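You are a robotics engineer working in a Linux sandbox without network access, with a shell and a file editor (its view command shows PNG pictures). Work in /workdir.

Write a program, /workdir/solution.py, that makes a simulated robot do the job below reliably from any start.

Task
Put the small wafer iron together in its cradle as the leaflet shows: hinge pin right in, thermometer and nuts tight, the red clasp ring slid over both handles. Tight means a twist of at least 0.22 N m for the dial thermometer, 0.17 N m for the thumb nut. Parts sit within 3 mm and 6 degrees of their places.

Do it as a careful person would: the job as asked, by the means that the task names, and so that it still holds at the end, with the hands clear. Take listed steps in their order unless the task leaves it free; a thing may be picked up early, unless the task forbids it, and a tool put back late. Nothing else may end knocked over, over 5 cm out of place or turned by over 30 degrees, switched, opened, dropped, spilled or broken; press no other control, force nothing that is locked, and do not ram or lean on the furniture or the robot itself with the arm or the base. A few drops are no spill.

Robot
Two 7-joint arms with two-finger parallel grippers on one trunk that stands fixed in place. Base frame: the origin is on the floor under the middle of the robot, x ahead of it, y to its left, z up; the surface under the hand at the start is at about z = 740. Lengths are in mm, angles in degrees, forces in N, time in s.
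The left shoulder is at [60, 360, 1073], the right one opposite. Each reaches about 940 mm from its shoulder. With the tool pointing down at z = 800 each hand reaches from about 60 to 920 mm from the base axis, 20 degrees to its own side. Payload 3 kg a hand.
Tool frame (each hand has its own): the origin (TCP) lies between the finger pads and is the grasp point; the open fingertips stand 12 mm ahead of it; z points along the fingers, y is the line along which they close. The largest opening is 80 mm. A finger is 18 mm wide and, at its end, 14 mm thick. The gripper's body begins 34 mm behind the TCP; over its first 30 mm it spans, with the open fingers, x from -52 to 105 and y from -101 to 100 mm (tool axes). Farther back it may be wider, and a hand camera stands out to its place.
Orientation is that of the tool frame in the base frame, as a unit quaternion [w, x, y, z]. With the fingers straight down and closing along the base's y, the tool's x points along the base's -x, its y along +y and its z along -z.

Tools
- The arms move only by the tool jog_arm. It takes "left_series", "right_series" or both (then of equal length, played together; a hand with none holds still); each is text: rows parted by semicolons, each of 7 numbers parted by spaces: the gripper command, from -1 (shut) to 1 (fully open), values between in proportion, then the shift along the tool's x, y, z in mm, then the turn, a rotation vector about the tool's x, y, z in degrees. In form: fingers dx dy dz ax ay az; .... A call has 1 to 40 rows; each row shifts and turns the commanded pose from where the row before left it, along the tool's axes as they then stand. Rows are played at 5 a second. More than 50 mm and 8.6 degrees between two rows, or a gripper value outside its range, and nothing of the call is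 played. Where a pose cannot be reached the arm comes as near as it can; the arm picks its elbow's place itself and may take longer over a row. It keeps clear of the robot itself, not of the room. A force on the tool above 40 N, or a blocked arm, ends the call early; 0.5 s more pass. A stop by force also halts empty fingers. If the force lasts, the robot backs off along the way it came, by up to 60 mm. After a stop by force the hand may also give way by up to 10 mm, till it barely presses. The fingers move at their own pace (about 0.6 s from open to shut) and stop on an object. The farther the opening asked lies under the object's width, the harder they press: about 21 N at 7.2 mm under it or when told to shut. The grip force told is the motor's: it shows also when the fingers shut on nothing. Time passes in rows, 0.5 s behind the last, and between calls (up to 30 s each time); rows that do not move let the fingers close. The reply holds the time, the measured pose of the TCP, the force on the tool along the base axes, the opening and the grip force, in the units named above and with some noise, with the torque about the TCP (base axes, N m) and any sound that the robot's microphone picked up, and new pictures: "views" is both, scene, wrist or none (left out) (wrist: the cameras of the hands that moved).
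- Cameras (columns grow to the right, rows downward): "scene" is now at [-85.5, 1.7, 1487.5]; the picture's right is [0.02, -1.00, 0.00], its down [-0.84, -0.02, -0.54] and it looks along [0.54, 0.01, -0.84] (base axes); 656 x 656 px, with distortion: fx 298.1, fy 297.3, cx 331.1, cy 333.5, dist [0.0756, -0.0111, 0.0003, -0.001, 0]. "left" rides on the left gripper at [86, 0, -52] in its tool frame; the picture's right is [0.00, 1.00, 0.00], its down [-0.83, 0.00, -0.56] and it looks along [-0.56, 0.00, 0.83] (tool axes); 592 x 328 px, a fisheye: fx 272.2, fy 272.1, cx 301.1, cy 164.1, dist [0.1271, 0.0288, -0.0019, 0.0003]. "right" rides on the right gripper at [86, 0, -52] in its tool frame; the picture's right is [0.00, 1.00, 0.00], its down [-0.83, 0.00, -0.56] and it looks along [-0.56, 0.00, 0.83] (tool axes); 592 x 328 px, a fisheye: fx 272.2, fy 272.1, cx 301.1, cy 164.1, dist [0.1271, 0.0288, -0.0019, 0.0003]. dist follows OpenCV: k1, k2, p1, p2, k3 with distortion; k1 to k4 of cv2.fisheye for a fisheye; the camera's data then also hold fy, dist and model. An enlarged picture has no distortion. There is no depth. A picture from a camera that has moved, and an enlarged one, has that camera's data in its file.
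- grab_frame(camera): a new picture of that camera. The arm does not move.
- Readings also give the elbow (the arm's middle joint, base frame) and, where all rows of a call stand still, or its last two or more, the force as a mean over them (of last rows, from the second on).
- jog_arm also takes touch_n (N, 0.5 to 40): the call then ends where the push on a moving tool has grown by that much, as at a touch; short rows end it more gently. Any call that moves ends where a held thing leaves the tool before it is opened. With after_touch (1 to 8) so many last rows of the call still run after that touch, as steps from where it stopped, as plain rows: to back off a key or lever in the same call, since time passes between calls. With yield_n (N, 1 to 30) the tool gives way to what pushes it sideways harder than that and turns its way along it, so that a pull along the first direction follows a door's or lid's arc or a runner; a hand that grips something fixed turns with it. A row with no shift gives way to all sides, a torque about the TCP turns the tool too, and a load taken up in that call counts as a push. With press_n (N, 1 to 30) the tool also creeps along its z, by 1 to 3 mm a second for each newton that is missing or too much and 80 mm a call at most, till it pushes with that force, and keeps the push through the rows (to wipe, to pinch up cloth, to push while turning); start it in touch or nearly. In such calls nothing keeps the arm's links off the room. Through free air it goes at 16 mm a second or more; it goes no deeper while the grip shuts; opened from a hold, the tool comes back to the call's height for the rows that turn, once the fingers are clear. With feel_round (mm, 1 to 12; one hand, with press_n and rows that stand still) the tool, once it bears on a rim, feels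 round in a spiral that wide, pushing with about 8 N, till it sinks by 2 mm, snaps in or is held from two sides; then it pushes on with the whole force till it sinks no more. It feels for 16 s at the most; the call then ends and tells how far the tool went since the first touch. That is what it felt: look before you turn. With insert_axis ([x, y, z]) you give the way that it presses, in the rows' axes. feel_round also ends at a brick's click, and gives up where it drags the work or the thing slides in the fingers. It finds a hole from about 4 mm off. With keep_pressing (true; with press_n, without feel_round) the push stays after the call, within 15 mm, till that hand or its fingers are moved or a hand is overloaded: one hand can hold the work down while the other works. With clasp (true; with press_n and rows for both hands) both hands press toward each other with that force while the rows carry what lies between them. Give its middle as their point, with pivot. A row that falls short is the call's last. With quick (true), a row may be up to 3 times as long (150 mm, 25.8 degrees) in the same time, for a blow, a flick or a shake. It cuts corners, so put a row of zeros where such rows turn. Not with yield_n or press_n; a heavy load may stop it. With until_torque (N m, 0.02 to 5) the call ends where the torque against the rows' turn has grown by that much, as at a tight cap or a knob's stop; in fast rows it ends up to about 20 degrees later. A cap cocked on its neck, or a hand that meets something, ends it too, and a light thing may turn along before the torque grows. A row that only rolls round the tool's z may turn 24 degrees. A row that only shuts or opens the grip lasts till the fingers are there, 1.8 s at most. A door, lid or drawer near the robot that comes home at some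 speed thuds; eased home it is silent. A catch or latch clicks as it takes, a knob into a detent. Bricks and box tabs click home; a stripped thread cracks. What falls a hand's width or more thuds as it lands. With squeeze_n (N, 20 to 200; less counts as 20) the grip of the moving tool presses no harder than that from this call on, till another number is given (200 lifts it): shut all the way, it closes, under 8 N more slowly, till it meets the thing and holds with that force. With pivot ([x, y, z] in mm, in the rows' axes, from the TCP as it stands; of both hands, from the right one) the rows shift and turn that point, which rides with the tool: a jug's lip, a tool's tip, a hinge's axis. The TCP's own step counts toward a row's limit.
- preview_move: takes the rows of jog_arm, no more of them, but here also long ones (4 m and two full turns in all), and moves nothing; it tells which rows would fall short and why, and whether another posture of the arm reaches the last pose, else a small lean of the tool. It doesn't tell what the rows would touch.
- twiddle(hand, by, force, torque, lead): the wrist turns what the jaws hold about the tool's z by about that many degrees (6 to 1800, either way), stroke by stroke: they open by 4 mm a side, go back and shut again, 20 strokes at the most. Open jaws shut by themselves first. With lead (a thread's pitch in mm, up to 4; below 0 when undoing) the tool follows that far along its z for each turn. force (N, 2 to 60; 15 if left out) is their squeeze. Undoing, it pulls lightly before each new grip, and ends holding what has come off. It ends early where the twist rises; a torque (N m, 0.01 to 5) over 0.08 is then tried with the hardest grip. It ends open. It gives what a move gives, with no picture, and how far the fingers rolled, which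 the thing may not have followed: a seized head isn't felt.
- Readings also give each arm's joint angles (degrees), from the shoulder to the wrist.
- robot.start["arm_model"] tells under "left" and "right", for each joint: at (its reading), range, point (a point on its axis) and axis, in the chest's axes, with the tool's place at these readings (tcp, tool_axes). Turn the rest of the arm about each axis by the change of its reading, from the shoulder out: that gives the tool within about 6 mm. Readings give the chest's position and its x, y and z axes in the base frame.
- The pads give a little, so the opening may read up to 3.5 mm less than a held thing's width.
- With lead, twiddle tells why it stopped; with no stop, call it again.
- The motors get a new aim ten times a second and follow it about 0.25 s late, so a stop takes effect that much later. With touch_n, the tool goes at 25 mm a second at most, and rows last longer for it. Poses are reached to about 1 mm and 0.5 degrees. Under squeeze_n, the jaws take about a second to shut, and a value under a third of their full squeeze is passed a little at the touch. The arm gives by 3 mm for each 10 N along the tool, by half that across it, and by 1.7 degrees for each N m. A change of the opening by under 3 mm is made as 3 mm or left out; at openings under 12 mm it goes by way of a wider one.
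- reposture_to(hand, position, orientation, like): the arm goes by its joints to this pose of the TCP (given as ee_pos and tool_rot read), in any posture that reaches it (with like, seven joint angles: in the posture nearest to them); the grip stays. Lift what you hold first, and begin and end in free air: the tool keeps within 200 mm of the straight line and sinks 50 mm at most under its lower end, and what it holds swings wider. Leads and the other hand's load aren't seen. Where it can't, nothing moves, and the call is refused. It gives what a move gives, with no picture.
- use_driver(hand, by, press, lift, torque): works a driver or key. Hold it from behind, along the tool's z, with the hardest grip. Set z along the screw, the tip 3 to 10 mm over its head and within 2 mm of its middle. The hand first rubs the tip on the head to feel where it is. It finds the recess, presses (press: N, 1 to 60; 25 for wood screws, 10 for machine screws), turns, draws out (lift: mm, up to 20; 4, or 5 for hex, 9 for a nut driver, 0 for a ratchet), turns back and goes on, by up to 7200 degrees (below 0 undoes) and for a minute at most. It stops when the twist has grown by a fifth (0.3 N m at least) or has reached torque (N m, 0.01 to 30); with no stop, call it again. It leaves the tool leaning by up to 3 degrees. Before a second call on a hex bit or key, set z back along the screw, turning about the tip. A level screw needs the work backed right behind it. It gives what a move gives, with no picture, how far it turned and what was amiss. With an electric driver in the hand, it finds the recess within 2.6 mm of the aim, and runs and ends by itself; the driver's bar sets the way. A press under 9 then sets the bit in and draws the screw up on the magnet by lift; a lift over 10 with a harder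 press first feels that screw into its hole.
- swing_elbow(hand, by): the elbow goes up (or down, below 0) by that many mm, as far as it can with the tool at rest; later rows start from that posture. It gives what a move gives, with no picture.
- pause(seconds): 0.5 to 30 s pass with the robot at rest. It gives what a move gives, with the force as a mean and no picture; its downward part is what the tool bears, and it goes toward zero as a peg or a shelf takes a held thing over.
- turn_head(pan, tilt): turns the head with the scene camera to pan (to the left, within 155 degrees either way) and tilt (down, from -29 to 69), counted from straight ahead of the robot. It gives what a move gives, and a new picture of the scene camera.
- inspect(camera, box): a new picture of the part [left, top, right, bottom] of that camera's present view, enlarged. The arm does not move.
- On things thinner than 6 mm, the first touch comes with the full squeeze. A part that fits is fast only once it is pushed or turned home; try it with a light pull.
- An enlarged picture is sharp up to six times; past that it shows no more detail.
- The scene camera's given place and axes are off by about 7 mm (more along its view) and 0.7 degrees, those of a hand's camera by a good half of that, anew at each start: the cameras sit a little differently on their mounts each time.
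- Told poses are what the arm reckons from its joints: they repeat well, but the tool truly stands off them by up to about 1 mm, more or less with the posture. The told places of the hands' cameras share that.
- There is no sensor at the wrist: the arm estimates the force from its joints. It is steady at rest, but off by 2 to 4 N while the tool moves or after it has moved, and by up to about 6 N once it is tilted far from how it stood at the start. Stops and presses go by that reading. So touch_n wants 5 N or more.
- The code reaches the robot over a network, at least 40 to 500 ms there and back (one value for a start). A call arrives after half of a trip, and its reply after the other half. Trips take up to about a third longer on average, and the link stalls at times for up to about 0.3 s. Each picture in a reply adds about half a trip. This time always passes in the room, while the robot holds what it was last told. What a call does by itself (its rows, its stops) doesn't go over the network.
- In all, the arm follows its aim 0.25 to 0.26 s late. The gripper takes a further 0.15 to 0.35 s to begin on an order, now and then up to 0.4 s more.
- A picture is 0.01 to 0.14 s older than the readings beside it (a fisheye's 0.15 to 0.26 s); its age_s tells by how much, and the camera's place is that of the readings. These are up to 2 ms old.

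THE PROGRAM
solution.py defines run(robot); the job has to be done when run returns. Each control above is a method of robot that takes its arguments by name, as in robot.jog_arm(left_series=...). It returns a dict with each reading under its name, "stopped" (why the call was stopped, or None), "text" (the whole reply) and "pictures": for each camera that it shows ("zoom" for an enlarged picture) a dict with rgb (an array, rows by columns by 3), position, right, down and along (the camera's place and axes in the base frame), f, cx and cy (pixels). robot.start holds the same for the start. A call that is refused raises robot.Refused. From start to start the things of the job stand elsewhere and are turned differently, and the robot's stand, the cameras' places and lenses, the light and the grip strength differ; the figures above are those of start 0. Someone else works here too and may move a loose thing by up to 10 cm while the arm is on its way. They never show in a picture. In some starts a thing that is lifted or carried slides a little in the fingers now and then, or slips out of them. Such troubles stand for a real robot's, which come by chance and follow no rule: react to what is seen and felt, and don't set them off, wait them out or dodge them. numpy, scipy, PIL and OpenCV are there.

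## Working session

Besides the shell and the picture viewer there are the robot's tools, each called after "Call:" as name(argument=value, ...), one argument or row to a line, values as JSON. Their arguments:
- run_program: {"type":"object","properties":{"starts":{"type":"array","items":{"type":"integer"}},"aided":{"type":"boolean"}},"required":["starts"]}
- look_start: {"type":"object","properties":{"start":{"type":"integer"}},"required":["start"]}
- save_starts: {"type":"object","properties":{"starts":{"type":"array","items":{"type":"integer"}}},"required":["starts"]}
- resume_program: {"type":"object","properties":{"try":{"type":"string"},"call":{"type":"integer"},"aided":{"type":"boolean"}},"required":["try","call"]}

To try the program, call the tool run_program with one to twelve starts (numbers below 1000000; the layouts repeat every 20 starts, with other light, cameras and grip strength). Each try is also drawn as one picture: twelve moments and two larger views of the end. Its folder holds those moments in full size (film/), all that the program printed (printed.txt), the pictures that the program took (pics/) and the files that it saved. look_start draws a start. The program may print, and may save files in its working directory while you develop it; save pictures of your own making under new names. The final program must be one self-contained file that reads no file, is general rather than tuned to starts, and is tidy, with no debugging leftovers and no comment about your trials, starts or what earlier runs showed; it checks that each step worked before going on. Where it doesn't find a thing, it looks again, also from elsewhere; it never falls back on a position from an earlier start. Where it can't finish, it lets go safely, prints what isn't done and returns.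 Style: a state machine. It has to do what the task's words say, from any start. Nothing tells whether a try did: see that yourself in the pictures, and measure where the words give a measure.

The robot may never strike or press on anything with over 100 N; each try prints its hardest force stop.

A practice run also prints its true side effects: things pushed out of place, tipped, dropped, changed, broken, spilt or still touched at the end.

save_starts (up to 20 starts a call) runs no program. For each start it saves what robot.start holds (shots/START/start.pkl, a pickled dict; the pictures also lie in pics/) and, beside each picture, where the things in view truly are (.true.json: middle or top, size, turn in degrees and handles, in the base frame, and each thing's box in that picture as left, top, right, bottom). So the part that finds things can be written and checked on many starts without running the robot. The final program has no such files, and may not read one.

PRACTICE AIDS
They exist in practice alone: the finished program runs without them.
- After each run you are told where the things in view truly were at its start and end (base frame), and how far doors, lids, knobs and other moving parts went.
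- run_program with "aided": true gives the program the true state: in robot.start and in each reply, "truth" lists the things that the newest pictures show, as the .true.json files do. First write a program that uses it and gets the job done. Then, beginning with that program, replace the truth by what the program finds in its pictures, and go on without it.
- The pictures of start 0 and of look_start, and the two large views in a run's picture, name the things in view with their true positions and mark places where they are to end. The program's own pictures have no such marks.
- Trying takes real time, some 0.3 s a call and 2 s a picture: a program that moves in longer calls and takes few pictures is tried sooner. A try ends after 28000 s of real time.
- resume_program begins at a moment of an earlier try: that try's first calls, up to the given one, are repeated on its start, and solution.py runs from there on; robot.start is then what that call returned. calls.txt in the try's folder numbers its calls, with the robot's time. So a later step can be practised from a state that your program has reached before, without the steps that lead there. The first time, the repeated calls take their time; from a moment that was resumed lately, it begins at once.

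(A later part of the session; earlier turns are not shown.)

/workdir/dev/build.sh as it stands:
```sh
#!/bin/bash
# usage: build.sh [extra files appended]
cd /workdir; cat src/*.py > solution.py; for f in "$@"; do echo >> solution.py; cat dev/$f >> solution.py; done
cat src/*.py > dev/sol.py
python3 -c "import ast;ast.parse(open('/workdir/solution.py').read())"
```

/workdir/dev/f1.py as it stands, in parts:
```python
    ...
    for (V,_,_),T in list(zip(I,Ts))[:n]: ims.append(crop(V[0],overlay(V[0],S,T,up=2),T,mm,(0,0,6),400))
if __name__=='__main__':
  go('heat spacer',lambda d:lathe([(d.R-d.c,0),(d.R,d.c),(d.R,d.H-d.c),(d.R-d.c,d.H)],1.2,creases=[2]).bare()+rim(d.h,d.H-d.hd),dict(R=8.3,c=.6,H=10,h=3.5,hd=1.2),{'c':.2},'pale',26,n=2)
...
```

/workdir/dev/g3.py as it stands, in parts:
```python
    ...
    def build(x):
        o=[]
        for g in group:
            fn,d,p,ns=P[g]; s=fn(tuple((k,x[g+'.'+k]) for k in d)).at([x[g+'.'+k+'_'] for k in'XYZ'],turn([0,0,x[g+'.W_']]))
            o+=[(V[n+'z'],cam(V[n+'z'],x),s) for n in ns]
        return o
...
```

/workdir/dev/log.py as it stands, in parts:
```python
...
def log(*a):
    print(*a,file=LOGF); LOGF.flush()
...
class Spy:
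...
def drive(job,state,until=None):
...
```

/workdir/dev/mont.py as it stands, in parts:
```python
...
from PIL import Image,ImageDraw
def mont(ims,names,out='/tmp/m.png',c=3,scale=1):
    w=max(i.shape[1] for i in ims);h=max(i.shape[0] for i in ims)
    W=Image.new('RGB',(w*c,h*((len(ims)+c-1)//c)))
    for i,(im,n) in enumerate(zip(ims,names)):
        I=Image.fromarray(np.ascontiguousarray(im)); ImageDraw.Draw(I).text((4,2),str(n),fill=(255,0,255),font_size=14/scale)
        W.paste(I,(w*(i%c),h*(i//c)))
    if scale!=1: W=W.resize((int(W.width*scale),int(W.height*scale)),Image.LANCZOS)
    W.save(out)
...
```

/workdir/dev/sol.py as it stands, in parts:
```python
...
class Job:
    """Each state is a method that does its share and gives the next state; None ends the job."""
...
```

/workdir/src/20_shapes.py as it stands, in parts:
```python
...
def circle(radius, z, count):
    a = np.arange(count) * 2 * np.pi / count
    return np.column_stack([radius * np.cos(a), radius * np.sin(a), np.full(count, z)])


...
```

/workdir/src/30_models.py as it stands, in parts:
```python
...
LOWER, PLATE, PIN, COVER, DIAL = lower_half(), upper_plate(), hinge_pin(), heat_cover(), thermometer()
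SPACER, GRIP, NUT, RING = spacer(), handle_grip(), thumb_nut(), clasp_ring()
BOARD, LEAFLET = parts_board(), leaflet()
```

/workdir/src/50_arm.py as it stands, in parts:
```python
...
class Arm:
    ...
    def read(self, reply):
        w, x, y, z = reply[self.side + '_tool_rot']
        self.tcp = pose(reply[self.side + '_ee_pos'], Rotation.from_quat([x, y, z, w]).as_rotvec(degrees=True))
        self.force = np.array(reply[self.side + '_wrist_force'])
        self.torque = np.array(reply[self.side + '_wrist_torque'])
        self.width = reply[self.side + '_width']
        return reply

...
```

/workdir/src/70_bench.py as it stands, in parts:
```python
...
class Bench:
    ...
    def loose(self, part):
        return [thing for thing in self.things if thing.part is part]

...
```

```bash
cd /workdir; cat src/50_arm.py src/60_plans.py
```

```text
# ---------------------------------------------------------------- arms and cameras

class Trouble(Exception):
    """The step in hand did not work out; the state machine decides what follows."""


MOUNT = frame((86.4, 0, -52.1), (0, 1, 0), (-0.5622, 0, 0.827))


def camera_pose(picture):
    return frame(picture['position'], picture['right'], picture['along'])


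def enlarge(robot, name, lens, camera, point, span):
    """An enlarged picture about span mm wide around point."""
    x, y, depth = apply(inv(camera), point)
    ends = np.array([[x - span / 2, y], [x + span / 2, y]]) / max(depth, 20)
    radius = norm(ends, axis=1, keepdims=True) + 1e-9
    bent = np.arctan(radius) if lens.get('model') == 'fisheye' else radius
    k1, k2 = lens.get('dist', (0, 0))[:2]
    ends *= bent * (1 + k1 * bent ** 2 + k2 * bent ** 4) / radius
    (left, v0), (right, v1) = ends * lens['f'] + [lens['cx'], lens['cy']]
    rows, columns = lens['rgb'].shape[:2]
    left = int(np.clip(left, 0, columns - 40))
    right = int(np.clip(right, left + 40, columns))
    middle = int(np.clip((v0 + v1) / 2, 8, rows - 8))
    return robot.inspect(camera=name, box=[left, middle - 8, right, middle + 8])['pictures']['zoom']


class Head:
    """The scene camera, turned to the table."""

    def __init__(self, robot):
        self.robot = robot
        self.lens = robot.turn_head(pan=0, tilt=48)['pictures']['scene']
        self.correction, self.wood = np.eye(4), None

    def look(self, point, span):
        picture = enlarge(self.robot, 'scene', self.lens, camera_pose(self.lens), point, span)
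        if self.wood is None:
            self.wood = wood_tone(picture['rgb'])
        return View(picture, self.correction @ camera_pose(picture), self.wood)


class Arm:
    """One arm with its gripper and camera. It keeps track of the commanded pose, from which rows count."""

    def __init__(self, robot, side):
        self.robot, self.side = robot, side
        self.sign = 1 if side == 'left' else -1
        self.shoulder = np.array([60.0, 360.0 * self.sign, 1073.0])
        self.lens = robot.start['pictures'][side]
        self.mount, self.focus, self.wood = MOUNT, 1.0, None
        self.home = hand_pose((380, 560 * self.sign, 1050))
        self.read(robot.start)
        self.aim, self.opening = self.tcp, self.width

    def read(self, reply):
        w, x, y, z = reply[self.side + '_tool_rot']
        self.tcp = pose(reply[self.side + '_ee_pos'], Rotation.from_quat([x, y, z, w]).as_rotvec(degrees=True))
        self.force = np.array(reply[self.side + '_wrist_force'])
        self.torque = np.array(reply[self.side + '_wrist_torque'])
        self.width = reply[self.side + '_width']
        return reply

    def twist_at(self, T):
        """The yaw of T counted from the middle of the wrist's range, and that middle."""
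        middle = bearing(T[:3, 3] - self.shoulder) - 45 * self.sign
        return wrap(yaw_and_swing(T)[0] - middle), middle

    def stretch(self, T):
        """How far the wrist has to be from the shoulder for the tool to stand at T."""
        flange = apply(T, (0, 0, -207)) - self.shoulder
        along = flange @ T[:3, 2]
        return np.hypot(norm(flange - along * T[:3, 2]) - 88, along)

    def reaches(self, T):
        return 195 < self.stretch(T) < 700 and abs(self.twist_at(T)[0]) < 148

    def way(self, start, goal, step, turn):
        """Poses from start to goal that keep the wrist within its range."""
        yaws = [sum(self.twist_at(T)) for T in (start, goal)]
        swings = [yaw_and_swing(T)[1] for T in (start, goal)]
        shift = goal[:3, 3] - start[:3, 3]
        degrees = np.hypot(yaws[1] - yaws[0], norm(swings[1] - swings[0])) * 1.1
        count = int(np.ceil(max(norm(shift) / step, degrees / turn, 1)))
        return [hand_pose(start[:3, 3] + s * shift, yaws[0] + s * (yaws[1] - yaws[0]))
                @ pose(turn=swings[0] + s * (swings[1] - swings[0]))
                for s in np.arange(1, count + 1) / count]

    def play(self, poses, **options):
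        """Runs through the poses. Gives why that was stopped, or None."""
        for first in range(0, len(poses), 40):
            part = poses[first:first + 40]
            steps = [inv(a) @ b for a, b in zip([self.aim] + part, part)]
            rows = '; '.join(' '.join(f'{v:.4f}' for v in (self.opening / 40 - 1, *S[:3, 3], *rotation_of(S)))
                             for S in steps)
            reply = self.read(self.robot.jog_arm(**{self.side + '_series': rows}, **options))
            astray = norm(self.tcp[:3, 3] - part[-1][:3, 3]) > 6
            self.aim = self.tcp if reply['stopped'] or astray or 'press_n' in options else part[-1]
            if reply['stopped']:
                return reply['stopped']
        return None

    def move(self, *goals, step=40.0, turn=8.0):
        """Moves through free air by way of the goals and settles at the last."""
        poses = []
        for start, goal in zip((self.aim,) + goals, goals):
            poses += self.way(start, goal, step, turn)
        stopped = self.play(poses + poses[-1:])
        if stopped or norm(self.tcp[:3, 3] - goals[-1][:3, 3]) > 6:
            raise Trouble(f'the {self.side} arm did not get through: {stopped or "out of reach"}')

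    def feel(self, goal, force, step=1.5):
        """Creeps toward goal until a touch. Gives how many mm were left to go."""
        self.play(self.way(self.aim, goal, step, 2.0), touch_n=force)
        return norm(self.tcp[:3, 3] - goal[:3, 3])

    def set_opening(self, width):
        self.opening = float(np.clip(width, 0, 80))
        self.play([self.aim])

    def look(self, point, span):
        picture = enlarge(self.robot, self.side, self.lens, self.tcp @ self.mount, point, span)
        tool = placed(camera_pose(picture) @ inv(MOUNT), self.tcp[:3, 3])
        if self.wood is None:
            self.wood = wood_tone(picture['rgb'])
        return View(picture, tool @ self.mount, self.wood, tool, self.focus)


def viewpoint(point, distance, yaw=0.0, slant=30.0, lean=0.0):
    """The tool pose from which the hand camera sees point at a distance, slant degrees off the tool's axis."""
    sight = MOUNT[:3, 3] + distance * np.array([-np.sin(np.radians(slant)), 0, np.cos(np.radians(slant))])
    return hand_pose(point, yaw, lean) @ pose(-sight)


# ---------------------------------------------------------------- holds, steps and room for the hand

FINGERTIP = 12.6


def hand_boxes(width, opening):
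    """Boxes (lowest and highest corner) that the gripper fills while it closes from opening to width."""
    half = [((-9.5, width / 2, -8), (9.5, opening / 2 + 14.5, FINGERTIP - 1.5)),
            ((-11, width / 2, -40), (11, opening / 2 + 24, -8))]
    mirrored = [((x0, -y1, z0), (x1, -y0, z1)) for (x0, y0, z0), (x1, y1, z1) in half]
    return np.array(half + mirrored + [((-35, -104, -110), (35, 104, -32)), ((-55, -60, -110), (108, 60, -42)),
                                       ((-65, -65, -300), (65, 65, -100))], float)


def clearance(tool, boxes, cloud):
    """How far the boxes, riding on the tool, are from the table top and the points of the cloud."""
    gap = tool[2, 3] + (boxes * tool[2, :3]).min(1).sum(1).min() - TABLE
    points = apply(inv(tool), cloud)
    for low, high in boxes:
        near = points[((points > low - gap) & (points < high + gap)).all(1)]
        gap = min(gap, norm(near - np.clip(near, low, high), axis=1).min(initial=np.inf))
    return gap


class Holds:
    """The ways to take a part by two sides that lie width apart. Each is the tool's pose in the part's
    frame and a price. The pads meet the part at pad, and the fingertips go on past it by a depth."""

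    def __init__(self, width, pad, depths, leans=(0,), turns=((0, 180, 0),), shifts=((0, 0, 0),)):
        self.width = width
        self.ways = [(pose(np.add(pad, shift), turn) @ pose(turn=(0, lean, 0)) @ pose((0, 0, depth - FINGERTIP)),
                      abs(lean) / 15 + (depths[0] - depth) / 1.5 + norm(shift) / 10)
                     for depth, lean, turn, shift in itertools.product(depths, leans, turns, shifts)]


LEANS = (0, -15, 15, -30, 30, 45)
HOLDS = {
    PLATE: Holds(22, (0, 0, 23), [9], turns=[(127.28, 127.28, 0), (-127.28, 127.28, 0)]),
    PIN: Holds(15.5, (0, 0, 5.5), [5.5, 3.5, 1.5], LEANS, turns=[(127.28, 0, -127.28)]),
    COVER: Holds(32, (0, 0, 15.5), [5.5, 3], LEANS),
    DIAL: Holds(43, (0, 0, 18), [7, 4], LEANS),
    SPACER: Holds(16.8, (0, 0, 5), [3.3, 1.5, 0, -1.5], LEANS),
    GRIP: Holds(30, (0, 0, 7), [5, 3, 1], LEANS, shifts=[(x, 0, 0) for x in (0, -18, 18, -36, 36)]),
    NUT: Holds(22.5, (0, 0, 6), [3.5, 1.5, 0, -1.5], LEANS),
    RING: Holds(23.6, (0, 0, 0), [5, 2.5, 0.5], LEANS + (60,), turns=[(0, -90, 0)],
                shifts=[(x, 0, z) for x in (0, 4) for z in (0, -4, 4)]),
}


class Step:
    """One step of the leaflet. The part comes along entry, from run_up mm away, to its seat, which is
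    given in the frame of the base. A torque means that it is screwed on."""

    def __init__(self, part, base, seat, run_up, entry=(0, 0, -1), push=7.0, torque=None):
        self.part, self.base, self.seat = part, base, seat
        self.run_up, self.entry, self.push, self.torque = run_up, np.array(entry, float), push, torque
        self.done = False


def leaflet_steps():
    return [Step(PLATE, LOWER, pose((0, 0, 11.5)), 28, push=10),
            Step(PIN, LOWER, frame(HINGE - (0, 39.7, 0), UP, (0, 1, 0)), 60, entry=(0, 1, 0), push=20),
            Step(COVER, PLATE, pose((0, 0, 12.5)), 42),
            Step(DIAL, PLATE, pose((0, 0, 34.9)), 20, torque=0.22),
            *[Step(SPACER, PLATE, pose((x, 0, 12.3)), 47) for x in STUDS],
            Step(GRIP, PLATE, pose((np.mean(STUDS), 0, 22.3)), 37),
            *[Step(NUT, PLATE, pose((x, 0, 36.3)), 23, torque=0.17) for x in STUDS],
            Step(RING, LOWER, frame((241.4, 0, 13.5), UP, (1, 0, 0)), 40, entry=(-1, 0, 0), push=20)]


def stance(arm, part, T, hold, opening, cloud):
    """The best tool pose, with its price, for holding the part at T in that way; None if there is none."""
    boxes = hand_boxes(HOLDS[part].width, opening)
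    tools = [T @ twin @ hold for twin in part.twins]
    options = [(abs(arm.twist_at(tool)[0]) / 100 + max(0, arm.stretch(tool) - 660) / 20, tool) for tool in tools
               if tool[2, 2] < -0.45 and arm.reaches(tool) and arm.reaches(raised(tool, 50))]
    best = None
    for price, tool in sorted(options, key=lambda option: option[0]):
        if best and best[0] <= price:
            break
        gap = clearance(tool, boxes, cloud)
        price += max(0, 2.8 - gap) * 2 + max(0, 8 - clearance(raised(tool, 5), boxes, cloud)) / 2
        if gap > 1.8 and (best is None or price < best[0]):
            best = price, tool
    return best


Plan = collections.namedtuple('Plan', 'price arm take opening put')


def plan_move(arms, part, start, goal, cloud_for, upright=False):
    """The best plan to take the part at start and let go of it at goal(arm); None if there is none."""
    best, width = None, HOLDS[part].width
    for arm in arms:
        here, there = (near(cloud_for(arm), part.middle(T), 260) for T in (start, goal(arm)))
        for hold, price in sorted(HOLDS[part].ways, key=lambda way: way[1]):
            if (best and best.price <= price) or (upright and hold[2, 2] > -0.999):
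                continue
            put = stance(arm, part, goal(arm), hold, width + 6, there)
            for opening, extra in ((width + 14, 0), (width + 7, 1.5)) if put else ():
                take = stance(arm, part, start, hold, opening, here)
                if take and (best is None or price + extra + take[0] + put[0] < best.price):
                    best = Plan(price + extra + take[0] + put[0], arm, take[1], opening, put[1])
    return best


def near(cloud, point, distance):
    return cloud[norm(cloud - point, axis=1) < distance]


def find_route(arm, goal, boxes, cloud):
    """Corners of a way to goal: up, across with room to spare, and down."""
    start = arm.aim
    for pull, level, turn_early in itertools.product((0, 70, 140), (0, 800, 830, 860, 890, 930, 1000, 1060),
                                                     (False, True)):
        first, last = (raised(T, max(0, level - T[2, 3])) for T in (start, goal))
        corners = [first]
        if pull:
            corners.append(shifted(first, (-pull, 0, 0)))
        if turn_early:
            corners.append(placed(last, corners[-1][:3, 3]))
        if pull:
            corners.append(shifted(last, (-pull, 0, 0)))
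        corners.append(last)
        poses = [T for a, b in zip(corners, corners[1:]) for T in arm.way(a, b, 20, 5)]
        if all(arm.stretch(T) < 705 and clearance(T, boxes, cloud) > 12 for T in [first] + poses):
            return corners + [goal]
    raise Trouble(f'the {arm.side} arm has no free way')
```

```bash
cd /workdir; cat src/70_bench.py src/80_job.py dev/log.py
```

```text
# ---------------------------------------------------------------- what is known of the table

Thing = collections.namedtuple('Thing', 'part pose trust')
FLAT = [6, 6, 0, 0, 0, 10]
COLUMNS = np.concatenate([circle(105, z, 40) + (60, y, 0) for y in (-360, 360) for z in range(740, 1100, 15)])


class Bench:
    """Where the iron, the leaflet and the loose things are, and which steps are done."""

    def __init__(self):
        self.steps = leaflet_steps()
        self.iron = {}                      # the iron's pose as each arm reckons it
        self.plate = self.steps[0].seat     # the plate's pose on the iron
        self.leaflet = None
        self.things = []

    def base(self, part, arm=None):
        iron = self.iron.get(arm, self.iron[None])
        return iron @ self.plate if part is PLATE else iron

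    def seat(self, step, arm=None):
        return self.base(step.base, arm) @ step.seat

    def assembled(self, arm=None, before=None):
        """The parts of the iron with their poses: as it stands, or as it will before a step."""
        steps = self.steps[:self.steps.index(before)] if before else [step for step in self.steps if step.done]
        return [(LOWER, self.base(LOWER, arm))] + [
            (step.part, self.base(PLATE, arm) if step.part is PLATE else self.seat(step, arm)) for step in steps]

    def wanted(self, part):
        return 1 if part is BOARD else sum(step.part is part and not step.done for step in self.steps)

    def loose(self, part):
        return [thing for thing in self.things if thing.part is part]

    def missing(self):
        return [step.part for step in self.steps if len(self.loose(step.part)) < self.wanted(step.part)]

    def forget(self, thing):
        self.things = [other for other in self.things if other is not thing]

    def cloud(self, arm=None, without=None, before=None):
        """Points on all that a hand has to keep clear of."""
        gone = [step.part for step in self.steps[:self.steps.index(before)]] if before else []
        others = [thing[:2] for thing in self.things if thing is not without and thing.part not in gone]
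        return np.concatenate([COLUMNS] + [apply(T, part.cloud) for part, T in
                                           self.assembled(arm, before) + [(LEAFLET, self.leaflet)] + others])

    def level_at(self, point):
        on_board = any((abs(apply(inv(board.pose), point)[:2]) < BOARD.high[:2]).all() for board in self.loose(BOARD))
        return TABLE + BOARD_HEIGHT * on_board

    def standing(self):
        return [hull for part, T in self.assembled() + [(LEAFLET, self.leaflet)] for hull in part.hulls(T)]

    def take_stock(self, view, hand=()):
        """Notes the loose things that the view shows, large ones first. hand are hulls that block it."""
        margin = 2.5 * view.scale_at(view.on_level(view.centre, TABLE)) + 1
        unknown = view.covered(self.standing() + list(hand), margin)
        for part in (BOARD, PLATE, COVER, GRIP, PIN, DIAL, RING, NUT, SPACER):
            for score, T in spot(part, view, unknown, self.level_at if part is not BOARD else lambda _: TABLE
                                 ) if self.wanted(part) else ():
                if score > 0.4 and -720 < (T - self.base(LOWER))[1, 3] < 480:
                    T, match = refine(part, [view], T, FLAT, 3 + part.radius / 15)
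                    in_view = view.inside(view.project(apply(T, part.cloud))).mean()
                    self.note(Thing(part, T, score * match * in_view))
            if part is not BOARD:
                unknown |= view.covered([hull for thing in self.loose(part) for hull in part.hulls(thing.pose)], margin)

    def note(self, thing):
        """Keeps the most trusted sightings, as many of a kind as are still wanted."""
        part, kept = thing.part, []
        for other in sorted(self.loose(part) + [thing] * (thing.trust > 0.2), key=lambda other: -other.trust):
            if all(norm(part.middle(other.pose) - part.middle(better.pose)) > 1.5 * part.radius for better in kept):
                kept.append(other)
        self.things = [other for other in self.things if other.part is not part] + kept[:self.wanted(part)]


# ---------------------------------------------------------------- the state machine

def fingers(tool, width):
    """The two fingers as shapes in the base frame."""
    return [box(-10, 10, y0, y1, -45, FINGERTIP + 0.5, 20).at(tool)
            for y0, y1 in ((width / 2 - 0.5, width / 2 + 22), (-width / 2 - 22, -width / 2 + 0.5))]


def block(part, T):
    """The box round a part."""
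    return box(*np.column_stack([part.low, part.high]).ravel(), 50).at(T)


def squared(part, T):
    """The same pose without the noise of a fit: a part that nearly rests flat does so exactly, and a
    round one has its x axis as high as it can be."""
    middle = part.middle(T)
    for rest in part.rests:
        down = min((twin[:3, :3] @ rest[2, :3] for twin in part.twins), key=lambda up: -up @ T[2, :3])
        if part is not PIN and angle_between(down, T[2, :3]) < 4:
            axis = np.cross(T[:3, :3] @ down, UP)
            T = pose(turn=np.degrees(axis)) @ T
    if part.round:
        T = frame(T[:3, 3], UP if abs(T[2, 2]) < 0.999 else (1, 0, 0), T[:3, 2])
    return shifted(T, middle - part.middle(T))


class Job:
    """Each state is a method that does its share and gives the next state; None ends the job."""

    def __init__(self, robot):
        self.robot = robot
        self.arms = [Arm(robot, 'left'), Arm(robot, 'right')]
        self.bench = Bench()
        self.head = None
        self.arm = None         # the arm that is out over the table
        self.step = None        # the step for which a part is being fetched
        self.thing = None       # that part as it lay
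        self.plan = None
        self.held = None        # its pose in the tool's frame while it is in the hand
        self.troubles = collections.Counter()

    # ------------------------------------------------------------ moving and looking

    def travel(self, goal):
        arm = self.arm
        boxes = hand_boxes(arm.width, max(arm.width, arm.opening))
        if self.held is not None:
            load = apply(self.held, self.step.part.cloud)
            boxes = np.concatenate([boxes, [(load.min(0), load.max(0))]])
        pace = dict(step=25, turn=6) if self.held is not None else {}
        arm.move(*find_route(arm, goal, boxes, self.bench.cloud(arm)), **pace)

    def use(self, arm):
        """Makes room for arm by sending the other one home."""
        if self.arm not in (arm, None):
            self.travel(self.arm.home)
        self.arm = arm

    def vantage(self, arm, point, distance, yaw):
        """A pose within reach and with room to spare from which the arm's camera sees point."""
        cloud, boxes = near(self.bench.cloud(arm), point, 450), hand_boxes(0, 80)
        for turn, more, (slant, lean) in itertools.product(
                (0, -25, 25, -50, 50), (0, 50), ((30, 0), (42, 0), (15, 0), (42, -15), (42, -30), (30, 20))):
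            tool = viewpoint(point, distance + more, yaw + turn, slant, lean)
            if arm.reaches(tool) and clearance(tool, boxes, cloud) > 20:
                return tool
        return None

    def look_from(self, point, distance, yaw, span):
        tool = self.vantage(self.arm, point, distance, yaw)
        if tool is None:
            return None
        self.travel(tool)
        return self.arm.look(point, span)

    def take_stock(self, view):
        self.bench.take_stock(view, [finger.points for finger in fingers(view.tool, self.arm.width)])

    def screens(self, but=None):
        """What may hide a part from the working hand's camera."""
        shapes = fingers(self.arm.tcp, self.arm.width)
        shapes += [part.painted.at(T) for part, T in self.bench.assembled(self.arm) if part is not but]
        if self.held is not None and but is not self.step.part:
            shapes.append(block(self.step.part, self.arm.tcp @ self.held))
        return sum(shapes)

    # ------------------------------------------------------------ states

    def find_iron(self):
        for arm in self.arms:
            arm.opening = 80.0
            arm.move(arm.home)
        self.head = Head(self.robot)
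        for aside in (0, 300, -300):
            view = self.head.look((620, aside, 780), 1300)
            nothing = view.covered([], 0)
            for score, guess in spot(LOWER, view, nothing, lambda _: TABLE + CRADLE_HEIGHT)[:2]:
                iron, match = refine(LOWER, [view], placed(guess, (*guess[:2, 3], TABLE + CRADLE_HEIGHT)), FLAT, 12)
                if score > 0.55 and match > 0.5:
                    behind = [pose((iron[0, 3] + 150, iron[1, 3] - 60, TABLE), (0, 0, a)) for a in range(-24, 25, 4)]
                    guess = likeness(LEAFLET, view, nothing, behind)[1]
                    self.bench.leaflet = refine(LEAFLET, [view], guess, [30, 30, 0, 0, 0, 6], 25)[0]
                    self.bench.iron[None] = iron
                    return self.calibrate
        raise Trouble('the iron is not in sight')

    def calibrate(self):
        """Each hand views the lower half from several sides to learn how its camera sits."""
        bench = self.bench
        seen = bench.iron[None]
        for arm in self.arms:
            self.use(arm)
            ahead = bearing(seen[:3, 3] - arm.shoulder) / 2
            end = -75 if arm.sign * seen[1, 0] < 0 else 235
            sights = [(70, 300, ahead, 460), (0, 220, ahead + 65, 260), (0, 220, ahead - 65, 260),
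                      (end, 160, ahead + 40, 130), (end, 160, ahead - 40, 130)]
            views = [self.look_from(apply(seen, (x, 0, 10)), *how) for x, *how in sights]
            arm.mount, arm.focus, bench.iron[arm], match = fit_camera([view for view in views if view], seen)
            if match < 0.6:
                raise Trouble(f'the {arm.side} camera does not agree with the iron')
        bench.iron[None] = bench.iron[self.arms[0]]
        self.use(None)
        self.head.wood = None
        view = self.head.look(apply(seen, (80, 0, 0)), 560)
        start = seen @ inv(bench.iron[None]) @ view.camera
        twist, _ = adjust(LOWER, [view], lambda x, _: inv(nudged(inv(seen @ inv(bench.iron[None])) @ view.camera, x))
                          @ bench.iron[None], [7, 7, 9, 0.7, 0.7, 0.7], 10)
        self.head.correction = nudged(bench.iron[None] @ inv(seen) @ view.camera, twist) @ inv(view.camera)
        bench.leaflet = raised(bench.iron[None] @ inv(seen) @ bench.leaflet, 0)
        return self.survey

    def survey(self):
        """Finds the loose things anew: with the head, and with the hands where the head misses some."""
        bench = self.bench
        self.use(None)
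        bench.things = []
        centre = bench.base(LOWER)[:3, 3]
        for aside in (-90, -420, 240):
            bench.take_stock(self.head.look(centre + (-70, aside, -20), 620))
        for ahead, aside in [(60, -170), (60, 130)] + list(itertools.product((-200, 0, 130), (-420, -200, 0, 220))):
            if not bench.missing():
                break
            point = centre + (ahead, aside, -20)
            self.use(min(self.arms, key=lambda arm: norm(point - arm.shoulder)))
            view = self.look_from(point, 260, 0, 380)
            if view:
                self.take_stock(view)
        return self.choose

    def choose(self):
        """Picks the part to fetch next."""
        bench = self.bench
        to_do = [step for step in bench.steps if not step.done]
        if not to_do:
            return self.finish
        self.step = to_do[0]
        things = bench.loose(self.step.part)
        if not things:
            raise Trouble(f'the {self.step.part.name} is not in sight')
        self.thing = max(things, key=lambda thing: thing.trust)
        self.plan = self.plan_fetch()
        return self.measure

    def plan_fetch(self):
        step, thing, bench = self.step, self.thing, self.bench
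        plan = plan_move(self.arms, step.part, thing.pose, lambda arm: bench.seat(step, arm),
                         lambda arm: bench.cloud(arm, without=thing), upright=step.torque is not None)
        if plan is None:
            raise Trouble(f'no hand can take the {step.part.name}')
        return plan

    def measure(self):
        """Finds just how the part lies, from two sides."""
        part, bench = self.step.part, self.bench
        self.use(self.plan.arm)
        point = part.middle(self.thing.pose)
        distance, span = 150 + part.radius, 50 + 2.4 * part.radius
        ahead = bearing(point - self.arm.shoulder) / 2
        views = [self.look_from(point, distance, ahead + turn, span) for turn in (-35, 35)]
        views = [view for view in views if view]
        screens = sum(part.painted.at(T) for part, T in bench.assembled(self.arm))
        spread = [8, 8, 5, 12, 12, 12] if part.radius < 40 else [8, 8, 2, 2, 2, 8]
        guesses = [self.thing.pose]
        T, match = refine(part, views, self.thing.pose, spread, 10, screens)
        if match < 0.75 and part.radius < 40:
            for axis, rest in itertools.product(range(0, 360, 45), (30, 60)):
                guess = pose(turn=rest * heading(axis)) @ T
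                guess = shifted(guess, part.middle(T) - part.middle(guess))
                T, match = max((T, match), refine(part, views, guess, spread, 4, screens), key=lambda fit: fit[1])
        bench.forget(self.thing)
        if match < 0.45:
            raise Trouble(f'the {part.name} is not where it was')
        self.thing = Thing(part, squared(part, T), 1.0)
        bench.note(self.thing)
        self.plan = self.plan_fetch()
        return self.grasp if self.plan.arm is self.arm else self.measure

    def grasp(self):
        arm, part, plan = self.arm, self.step.part, self.plan
        hold = inv(self.thing.pose) @ plan.take
        back = pose((0, 0, -45))
        arm.opening = plan.opening
        self.travel(plan.take @ back)
        view = arm.look(part.middle(self.thing.pose), 40 + 2.4 * part.radius)
        T, match = refine(part, [view], self.thing.pose, [2, 2, 0.2, 0, 0, 0 if part.round else 1], 4, self.screens())
        if match < 0.4:
            raise Trouble(f'the {part.name} has been moved')
        take = T @ hold
        arm.move(take @ back, take @ pose((0, 0, -32)))
        if arm.feel(take, 8, 2.5) > 2:
            raise Trouble(f'something is in the way of the {part.name}')
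        arm.set_opening(0)
        if abs(arm.width - HOLDS[part].width + 1) > 3:
            raise Trouble(f'the fingers missed the {part.name}')
        self.bench.forget(self.thing)
        self.held = inv(arm.tcp) @ T
        arm.move(raised(arm.aim, 25), step=6)
        return self.insert

    def gauge(self, view):
        """Finds how the part sits in the fingers now."""
        arm, part, held = self.arm, self.step.part, self.held
        twist, match = adjust(part, [view], lambda x, _: inv(arm.mount) @ nudged(held, x), [0.7, 0.3, 1.5, 0.5, 4, 1], 4,
                              sum(fingers(inv(held), arm.width)).unseen())
        if match < 0.35 or arm.width < HOLDS[part].width - 5:
            raise Trouble(f'the {part.name} has slipped')
        self.held = nudged(held, twist)

    def insert(self):
        arm, step, part, bench = self.arm, self.step, self.step.part, self.bench
        twin = min(part.twins, key=lambda twin: norm(rotation_of(
            inv(self.plan.put) @ bench.seat(step, arm) @ twin @ inv(self.held))))

        def tool(short):
            entry = bench.base(step.base, arm)[:3, :3] @ step.entry
            return shifted(bench.seat(step, arm) @ twin @ inv(self.held), -short * entry)

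        self.travel(tool(step.run_up))
        view = arm.look(part.middle(arm.tcp @ self.held), min(400, 70 + 2.4 * part.radius))
        self.gauge(view)
        if step.base is PLATE:
            self.follow_plate(view)
        arm.move(tool(step.run_up), tool(step.run_up - 3))
        left = arm.feel(tool(-1.5), step.push)
        if step.torque:
            return self.tighten
        if left > 3:
            raise Trouble(f'the {part.name} stuck {left:.0f} mm short')
        return self.let_go

    def follow_plate(self, view):
        bench, arm = self.bench, self.arm
        T, match = refine(PLATE, [view], bench.base(PLATE, arm), [0.6, 0.6, 0.2, 0.1, 0.1, 0.5], 1.9, self.screens(PLATE))
        if match > 0.3:
            bench.plate = inv(bench.base(LOWER, arm)) @ T

    def tighten(self):
        arm, step = self.arm, self.step
        for _ in range(5):
            reply = arm.read(self.robot.twiddle(hand=arm.side, by=1800, lead=1.0, torque=1.4 * step.torque))
            arm.aim, arm.opening = arm.tcp, arm.width
            if 'twist' in reply['text']:
                break
        return self.let_go

    def let_go(self):
        arm = self.arm
        arm.set_opening(HOLDS[self.step.part].width + 6)
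        self.held = None
        arm.move(arm.aim @ pose((0, 0, -50)), step=10)
        return self.check

    def check(self):
        arm, step, part, bench = self.arm, self.step, self.step.part, self.bench
        seat = bench.seat(step, arm)
        view = arm.look(part.middle(seat), min(400, 50 + 2.4 * part.radius))
        T, match = refine(part, [view], seat, [1, 1, 1, 1, 1, 1], 1.9, self.screens())
        if part is PLATE:
            bench.plate = inv(bench.base(LOWER, arm)) @ T
        step.done = True
        return self.choose

    def finish(self):
        self.use(None)
        return None


def run(robot):
    job = Job(robot)
    state = job.find_iron
    while state:
        state = state()
import pickle, time, traceback, os
np.set_printoptions(precision=2,suppress=True,linewidth=200)
LOGF=open('log.txt','a'); NV=[0]; JOB=[None]; KEEP={}
def log(*a):
    print(*a,file=LOGF); LOGF.flush()
def pp(T): return f'{T[:3,3].round(1)} r{rotation_of(T).round(1)}'
_View=View.__init__
def _vi(self,picture,camera,wood,tool=None,focus=1.0):
    _View(self,picture,camera,wood,tool,focus); NV[0]+=1; self.n=NV[0]
    with open('views.pkl','ab') as f: pickle.dump(dict(n=self.n,png=cv2.imencode('.jpg',self.rgb[...,::-1],[1,97,cv2.IMWRITE_JPEG_SAMPLING_FACTOR,cv2.IMWRITE_JPEG_SAMPLING_FACTOR_444])[1],f=picture['f'],cx=picture['cx'],cy=picture['cy'],camera=camera,wood=wood,tool=tool,focus=focus),f)
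View.__init__=_vi
_adjust=adjust; QUIET=[0]
def adjust(part,views,to_camera,spread,reach,screens=0):
    x,m=_adjust(part,views,to_camera,spread,reach,screens)
    if not QUIET[0]:
        log('    fit',part.name,[v.n for v in views],np.round(x[:13],2),round(m,2))
        with open('fits.pkl','ab') as f:
            for v in views: pickle.dump((v.n,part.name,m,v.outline(screens+part.edges,to_camera(x,v))[1].astype(np.float32),v.camera@to_camera(x,v)),f)
    return x,m
_ts=Bench.take_stock
def _take(self,view,hand=()):
    QUIET[0]=1; t=time.process_time(); _ts(self,view,hand); QUIET[0]=0
    log('    stock',view.n,f'{time.process_time()-t:.1f}s',' '.join(f'{t.part.name}({t.part.middle(t.pose)[0]:.0f},{t.part.middle(t.pose)[1]:.0f} {t.trust:.2f})' for t in self.things))
Bench.take_stock=_take
_pm=plan_move
def plan_move(arms,part,*a,**k):
    t=time.process_time(); p=_pm(arms,part,*a,**k)
    f=lambda T:f'{T[:3,3].round(0)} yaw {yaw_and_swing(T)[0]:.0f} sw {yaw_and_swing(T)[1][:2].round(0)}'
    log('    plan',part.name,f'{time.process_time()-t:.1f}s',p and f'{p.arm.side} {p.price:.1f} open {p.opening} take {f(p.take)} put {f(p.put)}')
    return p
class Spy:
    def __init__(s,r): s.r=r; s.start=r.start; s.Refused=r.Refused; s.n=0
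    def __getattr__(s,name):
        def call(**k):
            s.n+=1; r=getattr(s.r,name)(**k)
            opts={a:b for a,b in k.items() if 'series' not in a}
            if name in('jog_arm','twiddle','pause'):
                h='left' if 'left_series' in k or k.get('hand')=='left' else 'right'
                if opts or r['stopped'] or VERBOSE:
                    log(f'  #{s.n} t={r["clock"]:.0f}',name,opts,h,np.array(r[h+'_ee_pos']),'F',np.array(r[h+'_wrist_force']),'w',r[h+'_width'],r['stopped'] or '')
                    extra=[l for l in r['text'].split('\n') if not l.startswith(('clock','left_','right_','chest','head'))]
                    if name=='twiddle' or 'feel_round' in k or 'sound' in r['text']: log('      |',' | '.join(extra)[:500])
            return r
        return call
VERBOSE=False
def drive(job,state,until=None):
    while state:
        log(f'== {state.__name__} {job.step.part.name if job.step else ""} (call {job.robot.n})')
        if until and until(job,state): return state
        t=time.process_time()
        try: state=state()
        except Trouble as e:
            log('!! trouble',e); print('trouble',e,'call',job.robot.n); return None
        snap(job,state)
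def snap(job,state):
    os.makedirs('snap',exist_ok=True)
def run(robot):
    job=Job(Spy(robot))
    try: drive(job,job.find_iron)
    except Exception: log(traceback.format_exc()); print(traceback.format_exc()[-600:])
```

```bash
cd /workdir; python3 - <<'E'
import re
p='src/70_bench.py'; s=open(p).read()
s=s.replace("""        for other in sorted(self.loose(part) + [thing] * (thing.trust > 0.2), key=lambda other: -other.trust):
            if all(""","""        for other in sorted(self.loose(part) + [thing], key=lambda other: -other.trust):
            if other.trust > 0.2 and all(""")
open(p,'w').write(s)
p='dev/log.py'; s=open(p).read()
i=s.index('def snap(')
s=s[:i]+'''PARTS={p.name:p for p in (LOWER,PLATE,PIN,COVER,DIAL,SPACER,GRIP,NUT,RING,BOARD,LEAFLET)}
import io, base64, zlib
def snap(job,state):
    os.makedirs('snap',exist_ok=True)
    if state is None: return
    class P(pickle.Pickler):
        def persistent_id(s,o):
            if isinstance(o,Part): return ('part',o.name)
            if isinstance(o,Spy): return ('robot',)
            if isinstance(o,np.ndarray) and o.dtype==np.uint8 and o.ndim==3: return ('img',o.shape)
            if isinstance(o,type) and o.__name__ in globals() and globals()[o.__name__] is o: return ('cls',o.__name__)
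        def reducer_override(s,o):
            if isinstance(o,tuple) and hasattr(o,'_fields'): return (type(o),tuple(o))
            return NotImplemented
    b=io.BytesIO()
    try: P(b).dump((job.__dict__,state.__name__,NV[0],job.robot.n))
    except Exception as e: log('snap failed',repr(e)); return
    open(f'snap/{job.robot.n}.pkl','wb').write(b.getvalue())
def unsnap(text,robot):
    class U(pickle.Unpickler):
        def persistent_load(s,k):
            return PARTS[k[1]] if k[0]=='part' else robot if k[0]=='robot' else np.zeros(k[1],np.uint8) if k[0]=='img' else globals()[k[1]]
    d,name,NV[0],robot.n=U(io.BytesIO(zlib.decompress(base64.b64decode(text)))).load()
    job=Job.__new__(Job); job.__dict__.update(d)
    return job,getattr(job,name)
RESUME=None; HOOK=None
def run(robot):
    if RESUME: job,state=unsnap(RESUME,Spy(robot))
    else: job=Job(Spy(robot)); state=job.find_iron
    try:
        if HOOK: state=HOOK(job,state)
        drive(job,state)
    except Exception: log(traceback.format_exc()); print(traceback.format_exc()[-600:])
'''
open(p,'w').write(s)
E
cat > dev/resume.sh <<'E'
#!/bin/bash
# usage: resume.sh TRY CALL [extra dev files]
cd /workdir; t=$1; c=$2; shift; shift
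python3 -c "
import zlib,base64
open('dev/_resume.py','w').write('RESUME=%r\n'%base64.b64encode(zlib.compress(open('runs/$t/snap/$c.pkl','rb').read())).decode())"
dev/build.sh log.py _resume.py "$@"
E
chmod +x dev/resume.sh
cat > dev/vw.py <<'E'
# usage: vw.py TRY n1 n2 ... [-c cols] [-s size] [-raw]   overlay of the last fits on logged views
import sys,pickle,cv2,numpy as np
def stream(p):
    out=[]
    try:
        with open(p,'rb') as f:
            while True: out.append(pickle.load(f))
    except (EOFError,FileNotFoundError): pass
    return out
def load(t):
    return {v['n']:v for v in stream(f'/workdir/runs/{t}/views.pkl')},stream(f'/workdir/runs/{t}/fits.pkl')
def tile(v,fits,size,raw=False,crop=1.0):
    im=cv2.imdecode(v['png'],1); im=(255*(im/255.)**0.7).astype(np.uint8)
    n=im.shape[0]; k=size/(n*crop); o=n*(1-crop)/2
    im=cv2.warpAffine(im,np.array([[k,0,-o*k+(k-1)/2],[0,k,-o*k+(k-1)/2]]),(size,size),flags=cv2.INTER_CUBIC)
    last={}
    for f in fits:
        if f[0]==v['n']: last[f[1]]=f
    txt=str(v['n'])
    for c,f in zip([(0,255,0),(255,0,255),(255,255,0),(0,128,255)]*3,last.values()):
        txt+=f' {f[1][:9]} {f[2]:.2f}'
        if not raw:
            for p in f[3]: cv2.circle(im,tuple(np.int32(((p-o)*k+(k-1)/2)*8)),5,c,-1,cv2.LINE_AA,3)
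    cv2.putText(im,txt,(3,14),0,0.45,(0,0,0),3); cv2.putText(im,txt,(3,14),0,0.45,(255,255,255),1)
    return im
def sheet(tiles,c,out='/tmp/m.png'):
    tiles=tiles+[np.zeros_like(tiles[0])]*(-len(tiles)%c)
    cv2.imwrite(out,np.vstack([np.hstack(tiles[i:i+c]) for i in range(0,len(tiles),c)]))
if __name__=='__main__':
    a=sys.argv[1:]; opt=dict(c=3,s=420,z=1.0); raw='-raw' in a; a=[x for x in a if x!='-raw']
    for k in opt:
        if '-'+k in a: i=a.index('-'+k); opt[k]=type(opt[k])(a[i+1]); del a[i:i+2]
    tiles=[]
    for x in a:
        if 'start' in x: V,F=load(x); continue
        lo,_,hi=x.partition('-')
        tiles+=[tile(V[n],F,opt['s'],raw,opt['z']) for n in range(int(lo),int(hi or lo)+1) if n in V]
    sheet(tiles,min(opt['c'],len(tiles)))
E
dev/build.sh log.py; cat runs/009_start20/log.txt | cut -c1-220| head -30; head -20 runs/009_start20/calls.txt | cut -c1-150
```

```text
== find_iron  (call 0)
    fit lower half [1] [17.07  0.57  0.   -0.    0.    0.96] 0.61
    fit leaflet [1] [-5.57 -1.86  0.    0.   -0.    0.08] 0.6
== calibrate  (call 4)
    fit lower half [2, 3, 4, 5, 6] [ 4.18 -1.15  0.12  0.03  0.   -3.04  1.07 -2.19 10.02 -0.26  0.18  0.   -0.03] 0.74
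    fit lower half [7, 8, 9, 10, 11] [ 4.17 -1.04 -0.   -0.03  0.01 -2.87  3.15  1.66  3.32  0.33  0.03 -0.16 -0.34] 0.73
    fit lower half [12] [ 3.28 -6.07 -3.31 -0.77  0.28  1.41] 0.84
== survey  (call 27)
Traceback (most recent call last):
  File "solution.py", line 1273, in run
    try: drive(job,job.find_iron)
         ~~~~~^^^^^^^^^^^^^^^^^^^
  File "solution.py", line 1265, in drive
    try: state=state()
               ~~~~~^^
  File "solution.py", line 1060, in survey
    bench.take_stock(self.head.look(centre + (-70, aside, -20), 620))
    ~~~~~~~~~~~~~~~~^^^^^^^^^^^^^^^^^^^^^^^^^^^^^^^^^^^^^^^^^^^^^^^^^
  File "solution.py", line 1236, in _take
    QUIET[0]=1; t=time.process_time(); _ts(self,view,hand); QUIET[0]=0
                                       ~~~^^^^^^^^^^^^^^^^
  File "solution.py", line 908, in take_stock
    self.note(Thing(part, T, score * match * in_view))
    ~~~~~~~~~^^^^^^^^^^^^^^^^^^^^^^^^^^^^^^^^^^^^^^^^^
  File "solution.py", line 915, in note
    for other in sorted(self.loose(part) + [thing] * (thing.trust > 0.2), key=lambda other: -other.trust):
                                           ~~~~~~~~^~~~~~~~~~~~~~~~~~~~~
TypeError: can't multiply sequence by non-int of type 'numpy.bool'

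1 3.3 s jog_arm
2 6.0 s jog_arm
3 7.3 s turn_head
4 7.7 s inspect
5 13.8 s jog_arm
6 14.1 s inspect
7 17.5 s jog_arm
8 17.7 s inspect
9 22.9 s jog_arm
10 23.1 s inspect
11 27.6 s jog_arm
12 27.9 s inspect
13 31.6 s jog_arm
14 31.9 s inspect
15 36.4 s jog_arm
16 40.8 s jog_arm
17 41.2 s inspect
18 44.5 s jog_arm
19 44.8 s inspect
20 49.9 s jog_arm
```

Call:
run_program(
  starts=[20,35],
)

```text
start 20: the program ran to its end; ended at 142 s after 58 calls; force stops 1, the hardest at 40 N; side effects: si board is still touched; picture: runs/010_start20/film.png
truly, at the start (base frame, mm): upper baking plate middle [404.0, 263.0, 766.0], turned 86.0 degrees; hinge pin middle [424.0, -180.0, 756.0], turned -90.0 degrees; heat cover middle [663.0, 319.0, 751.0], turned -4.0 degrees; handle grip middle [588.0, -387.0, 747.0], turned 124.0 degrees; clasp ring middle [447.0, -456.0, 754.0], turned 149.0 degrees; heat spacer middle [364.0, -48.0, 745.0], turned -113.0 degrees; heat spacer middle [477.0, -66.0, 745.0], turned -14.0 degrees; dial thermometer middle [643.0, -254.0, 752.0], turned 140.0 degrees; thumb nut middle [457.0, -250.0, 754.0], turned -90.0 degrees; thumb nut middle [414.0, -399.0, 746.0], turned 157.0 degrees; small iron lower half middle [592.0, -5.0, 779.0], turned -90.0 degrees; iron parts board middle [427.0, -245.0, 746.0], turned -90.0 degrees; leaflet middle [823.0, -14.0, 873.0], turned -95.0 degrees
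truly, at the end (base frame, mm): upper baking plate middle [592.0, -7.0, 801.0], turned -90.0 degrees; hinge pin middle [424.0, -180.0, 756.0], turned -90.0 degrees; heat cover middle [663.0, 319.0, 751.0], turned -4.0 degrees; handle grip middle [588.0, -387.0, 747.0], turned 124.0 degrees; clasp ring middle [447.0, -456.0, 754.0], turned 149.0 degrees; heat spacer middle [364.0, -48.0, 745.0], turned -113.0 degrees; heat spacer middle [477.0, -66.0, 745.0], turned -14.0 degrees; dial thermometer middle [643.0, -254.0, 752.0], turned 140.0 degrees; thumb nut middle [457.0, -250.0, 754.0], turned -90.0 degrees; thumb nut middle [414.0, -399.0, 746.0], turned 157.0 degrees; iron parts board middle [427.0, -245.0, 746.0], turned -90.0 degrees; small iron lower half middle [592.0, -5.0, 779.0], turned -90.0 degrees; take-home box lid flap middle [502.0, -622.0, 741.0], turned to 0.0 degrees (shut 90.0, open 0.0); take-home box left lid wing middle [399.0, -717.0, 741.0], turned to 0.0 degrees (shut 90.0, open 0.0); take-home box lid middle [502.0, -720.0, 741.0], turned to 0.0 degrees (shut 90.0, open 0.0); take-home box left back ear middle [389.0, -824.0, 741.0], turned to 0.0 degrees (shut 90.0, open 0.0)
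truly, parts that move: take-home box lid flap turns from 90 (shut) to 0 (open) degrees: 0 at the start, 0 to 0 on the way, 0 at the end; take-home box left lid wing turns from 90 (shut) to 0 (open) degrees: 0 at the start, 0 to 0 on the way, 0 at the end; take-home box lid turns from 90 (shut) to 0 (open) degrees: 0 at the start, 0 to 0 on the way, 0 at the end; take-home box left back ear turns from 90 (shut) to 0 (open) degrees: 0 at the start, 0 to 0 on the way, 0 at the end
trouble the fingers missed the hinge pin call 58

start 35: the program ran to its end; ended at 81 s after 41 calls; force stops 0; side effects: none; picture: runs/010_start35/film.png
truly, at the start (base frame, mm): upper baking plate middle [417.0, 190.0, 766.0], turned -105.0 degrees; hinge pin middle [462.0, -186.0, 756.0], turned -88.0 degrees; heat cover middle [699.0, 252.0, 751.0], turned -68.0 degrees; handle grip middle [609.0, -381.0, 747.0], turned -97.0 degrees; clasp ring middle [414.0, -432.0, 754.0], turned 19.0 degrees; heat spacer middle [798.0, -386.0, 745.0], turned 1.0 degrees; heat spacer middle [536.0, -274.0, 753.0], turned 158.0 degrees; dial thermometer middle [712.0, -331.0, 752.0], turned 79.0 degrees; thumb nut middle [497.0, -254.0, 754.0], turned -88.0 degrees; thumb nut middle [525.0, -362.0, 750.0], turned 158.0 degrees; iron parts board middle [467.0, -251.0, 746.0], turned -88.0 degrees; small iron lower half middle [642.0, -55.0, 779.0], turned -90.0 degrees
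truly, at the end (base frame, mm): upper baking plate middle [427.0, 174.0, 766.0], turned -105.0 degrees; hinge pin middle [462.0, -186.0, 756.0], turned -88.0 degrees; heat cover middle [699.0, 252.0, 751.0], turned -68.0 degrees; handle grip middle [609.0, -381.0, 747.0], turned -97.0 degrees; clasp ring middle [414.0, -432.0, 754.0], turned 19.0 degrees; heat spacer middle [798.0, -386.0, 745.0], turned 1.0 degrees; heat spacer middle [536.0, -274.0, 753.0], turned 158.0 degrees; dial thermometer middle [712.0, -331.0, 752.0], turned 79.0 degrees; thumb nut middle [497.0, -254.0, 754.0], turned -88.0 degrees; thumb nut middle [525.0, -362.0, 750.0], turned 158.0 degrees; burner cap middle [462.0, 485.0, 748.0], turned -90.0 degrees; small iron lower half middle [642.0, -55.0, 779.0], turned -90.0 degrees; pan support middle [592.0, 527.0, 775.0], turned -90.0 degrees; pan support middle [632.0, 527.0, 775.0], turned -90.0 degrees; burner cup middle [517.0, 555.0, 766.0], turned -90.0 degrees; support rack middle [652.0, 520.0, 751.0], turned -90.0 degrees
truly, parts that move: take-home box lid flap turns from 90 (shut) to 0 (open) degrees: 0 at the start, 0 to 0 on the way, 0 at the end; take-home box left lid wing turns from 90 (shut) to 0 (open) degrees: 0 at the start, 0 to 0 on the way, 0 at the end; take-home box lid turns from 90 (shut) to 0 (open) degrees: 0 at the start, 0 to 0 on the way, 0 at the end
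trouble the left arm did not get through: stopped in row 6 (left hand): the held thing left the tool; the commanded pose is now the measured one call 41
```

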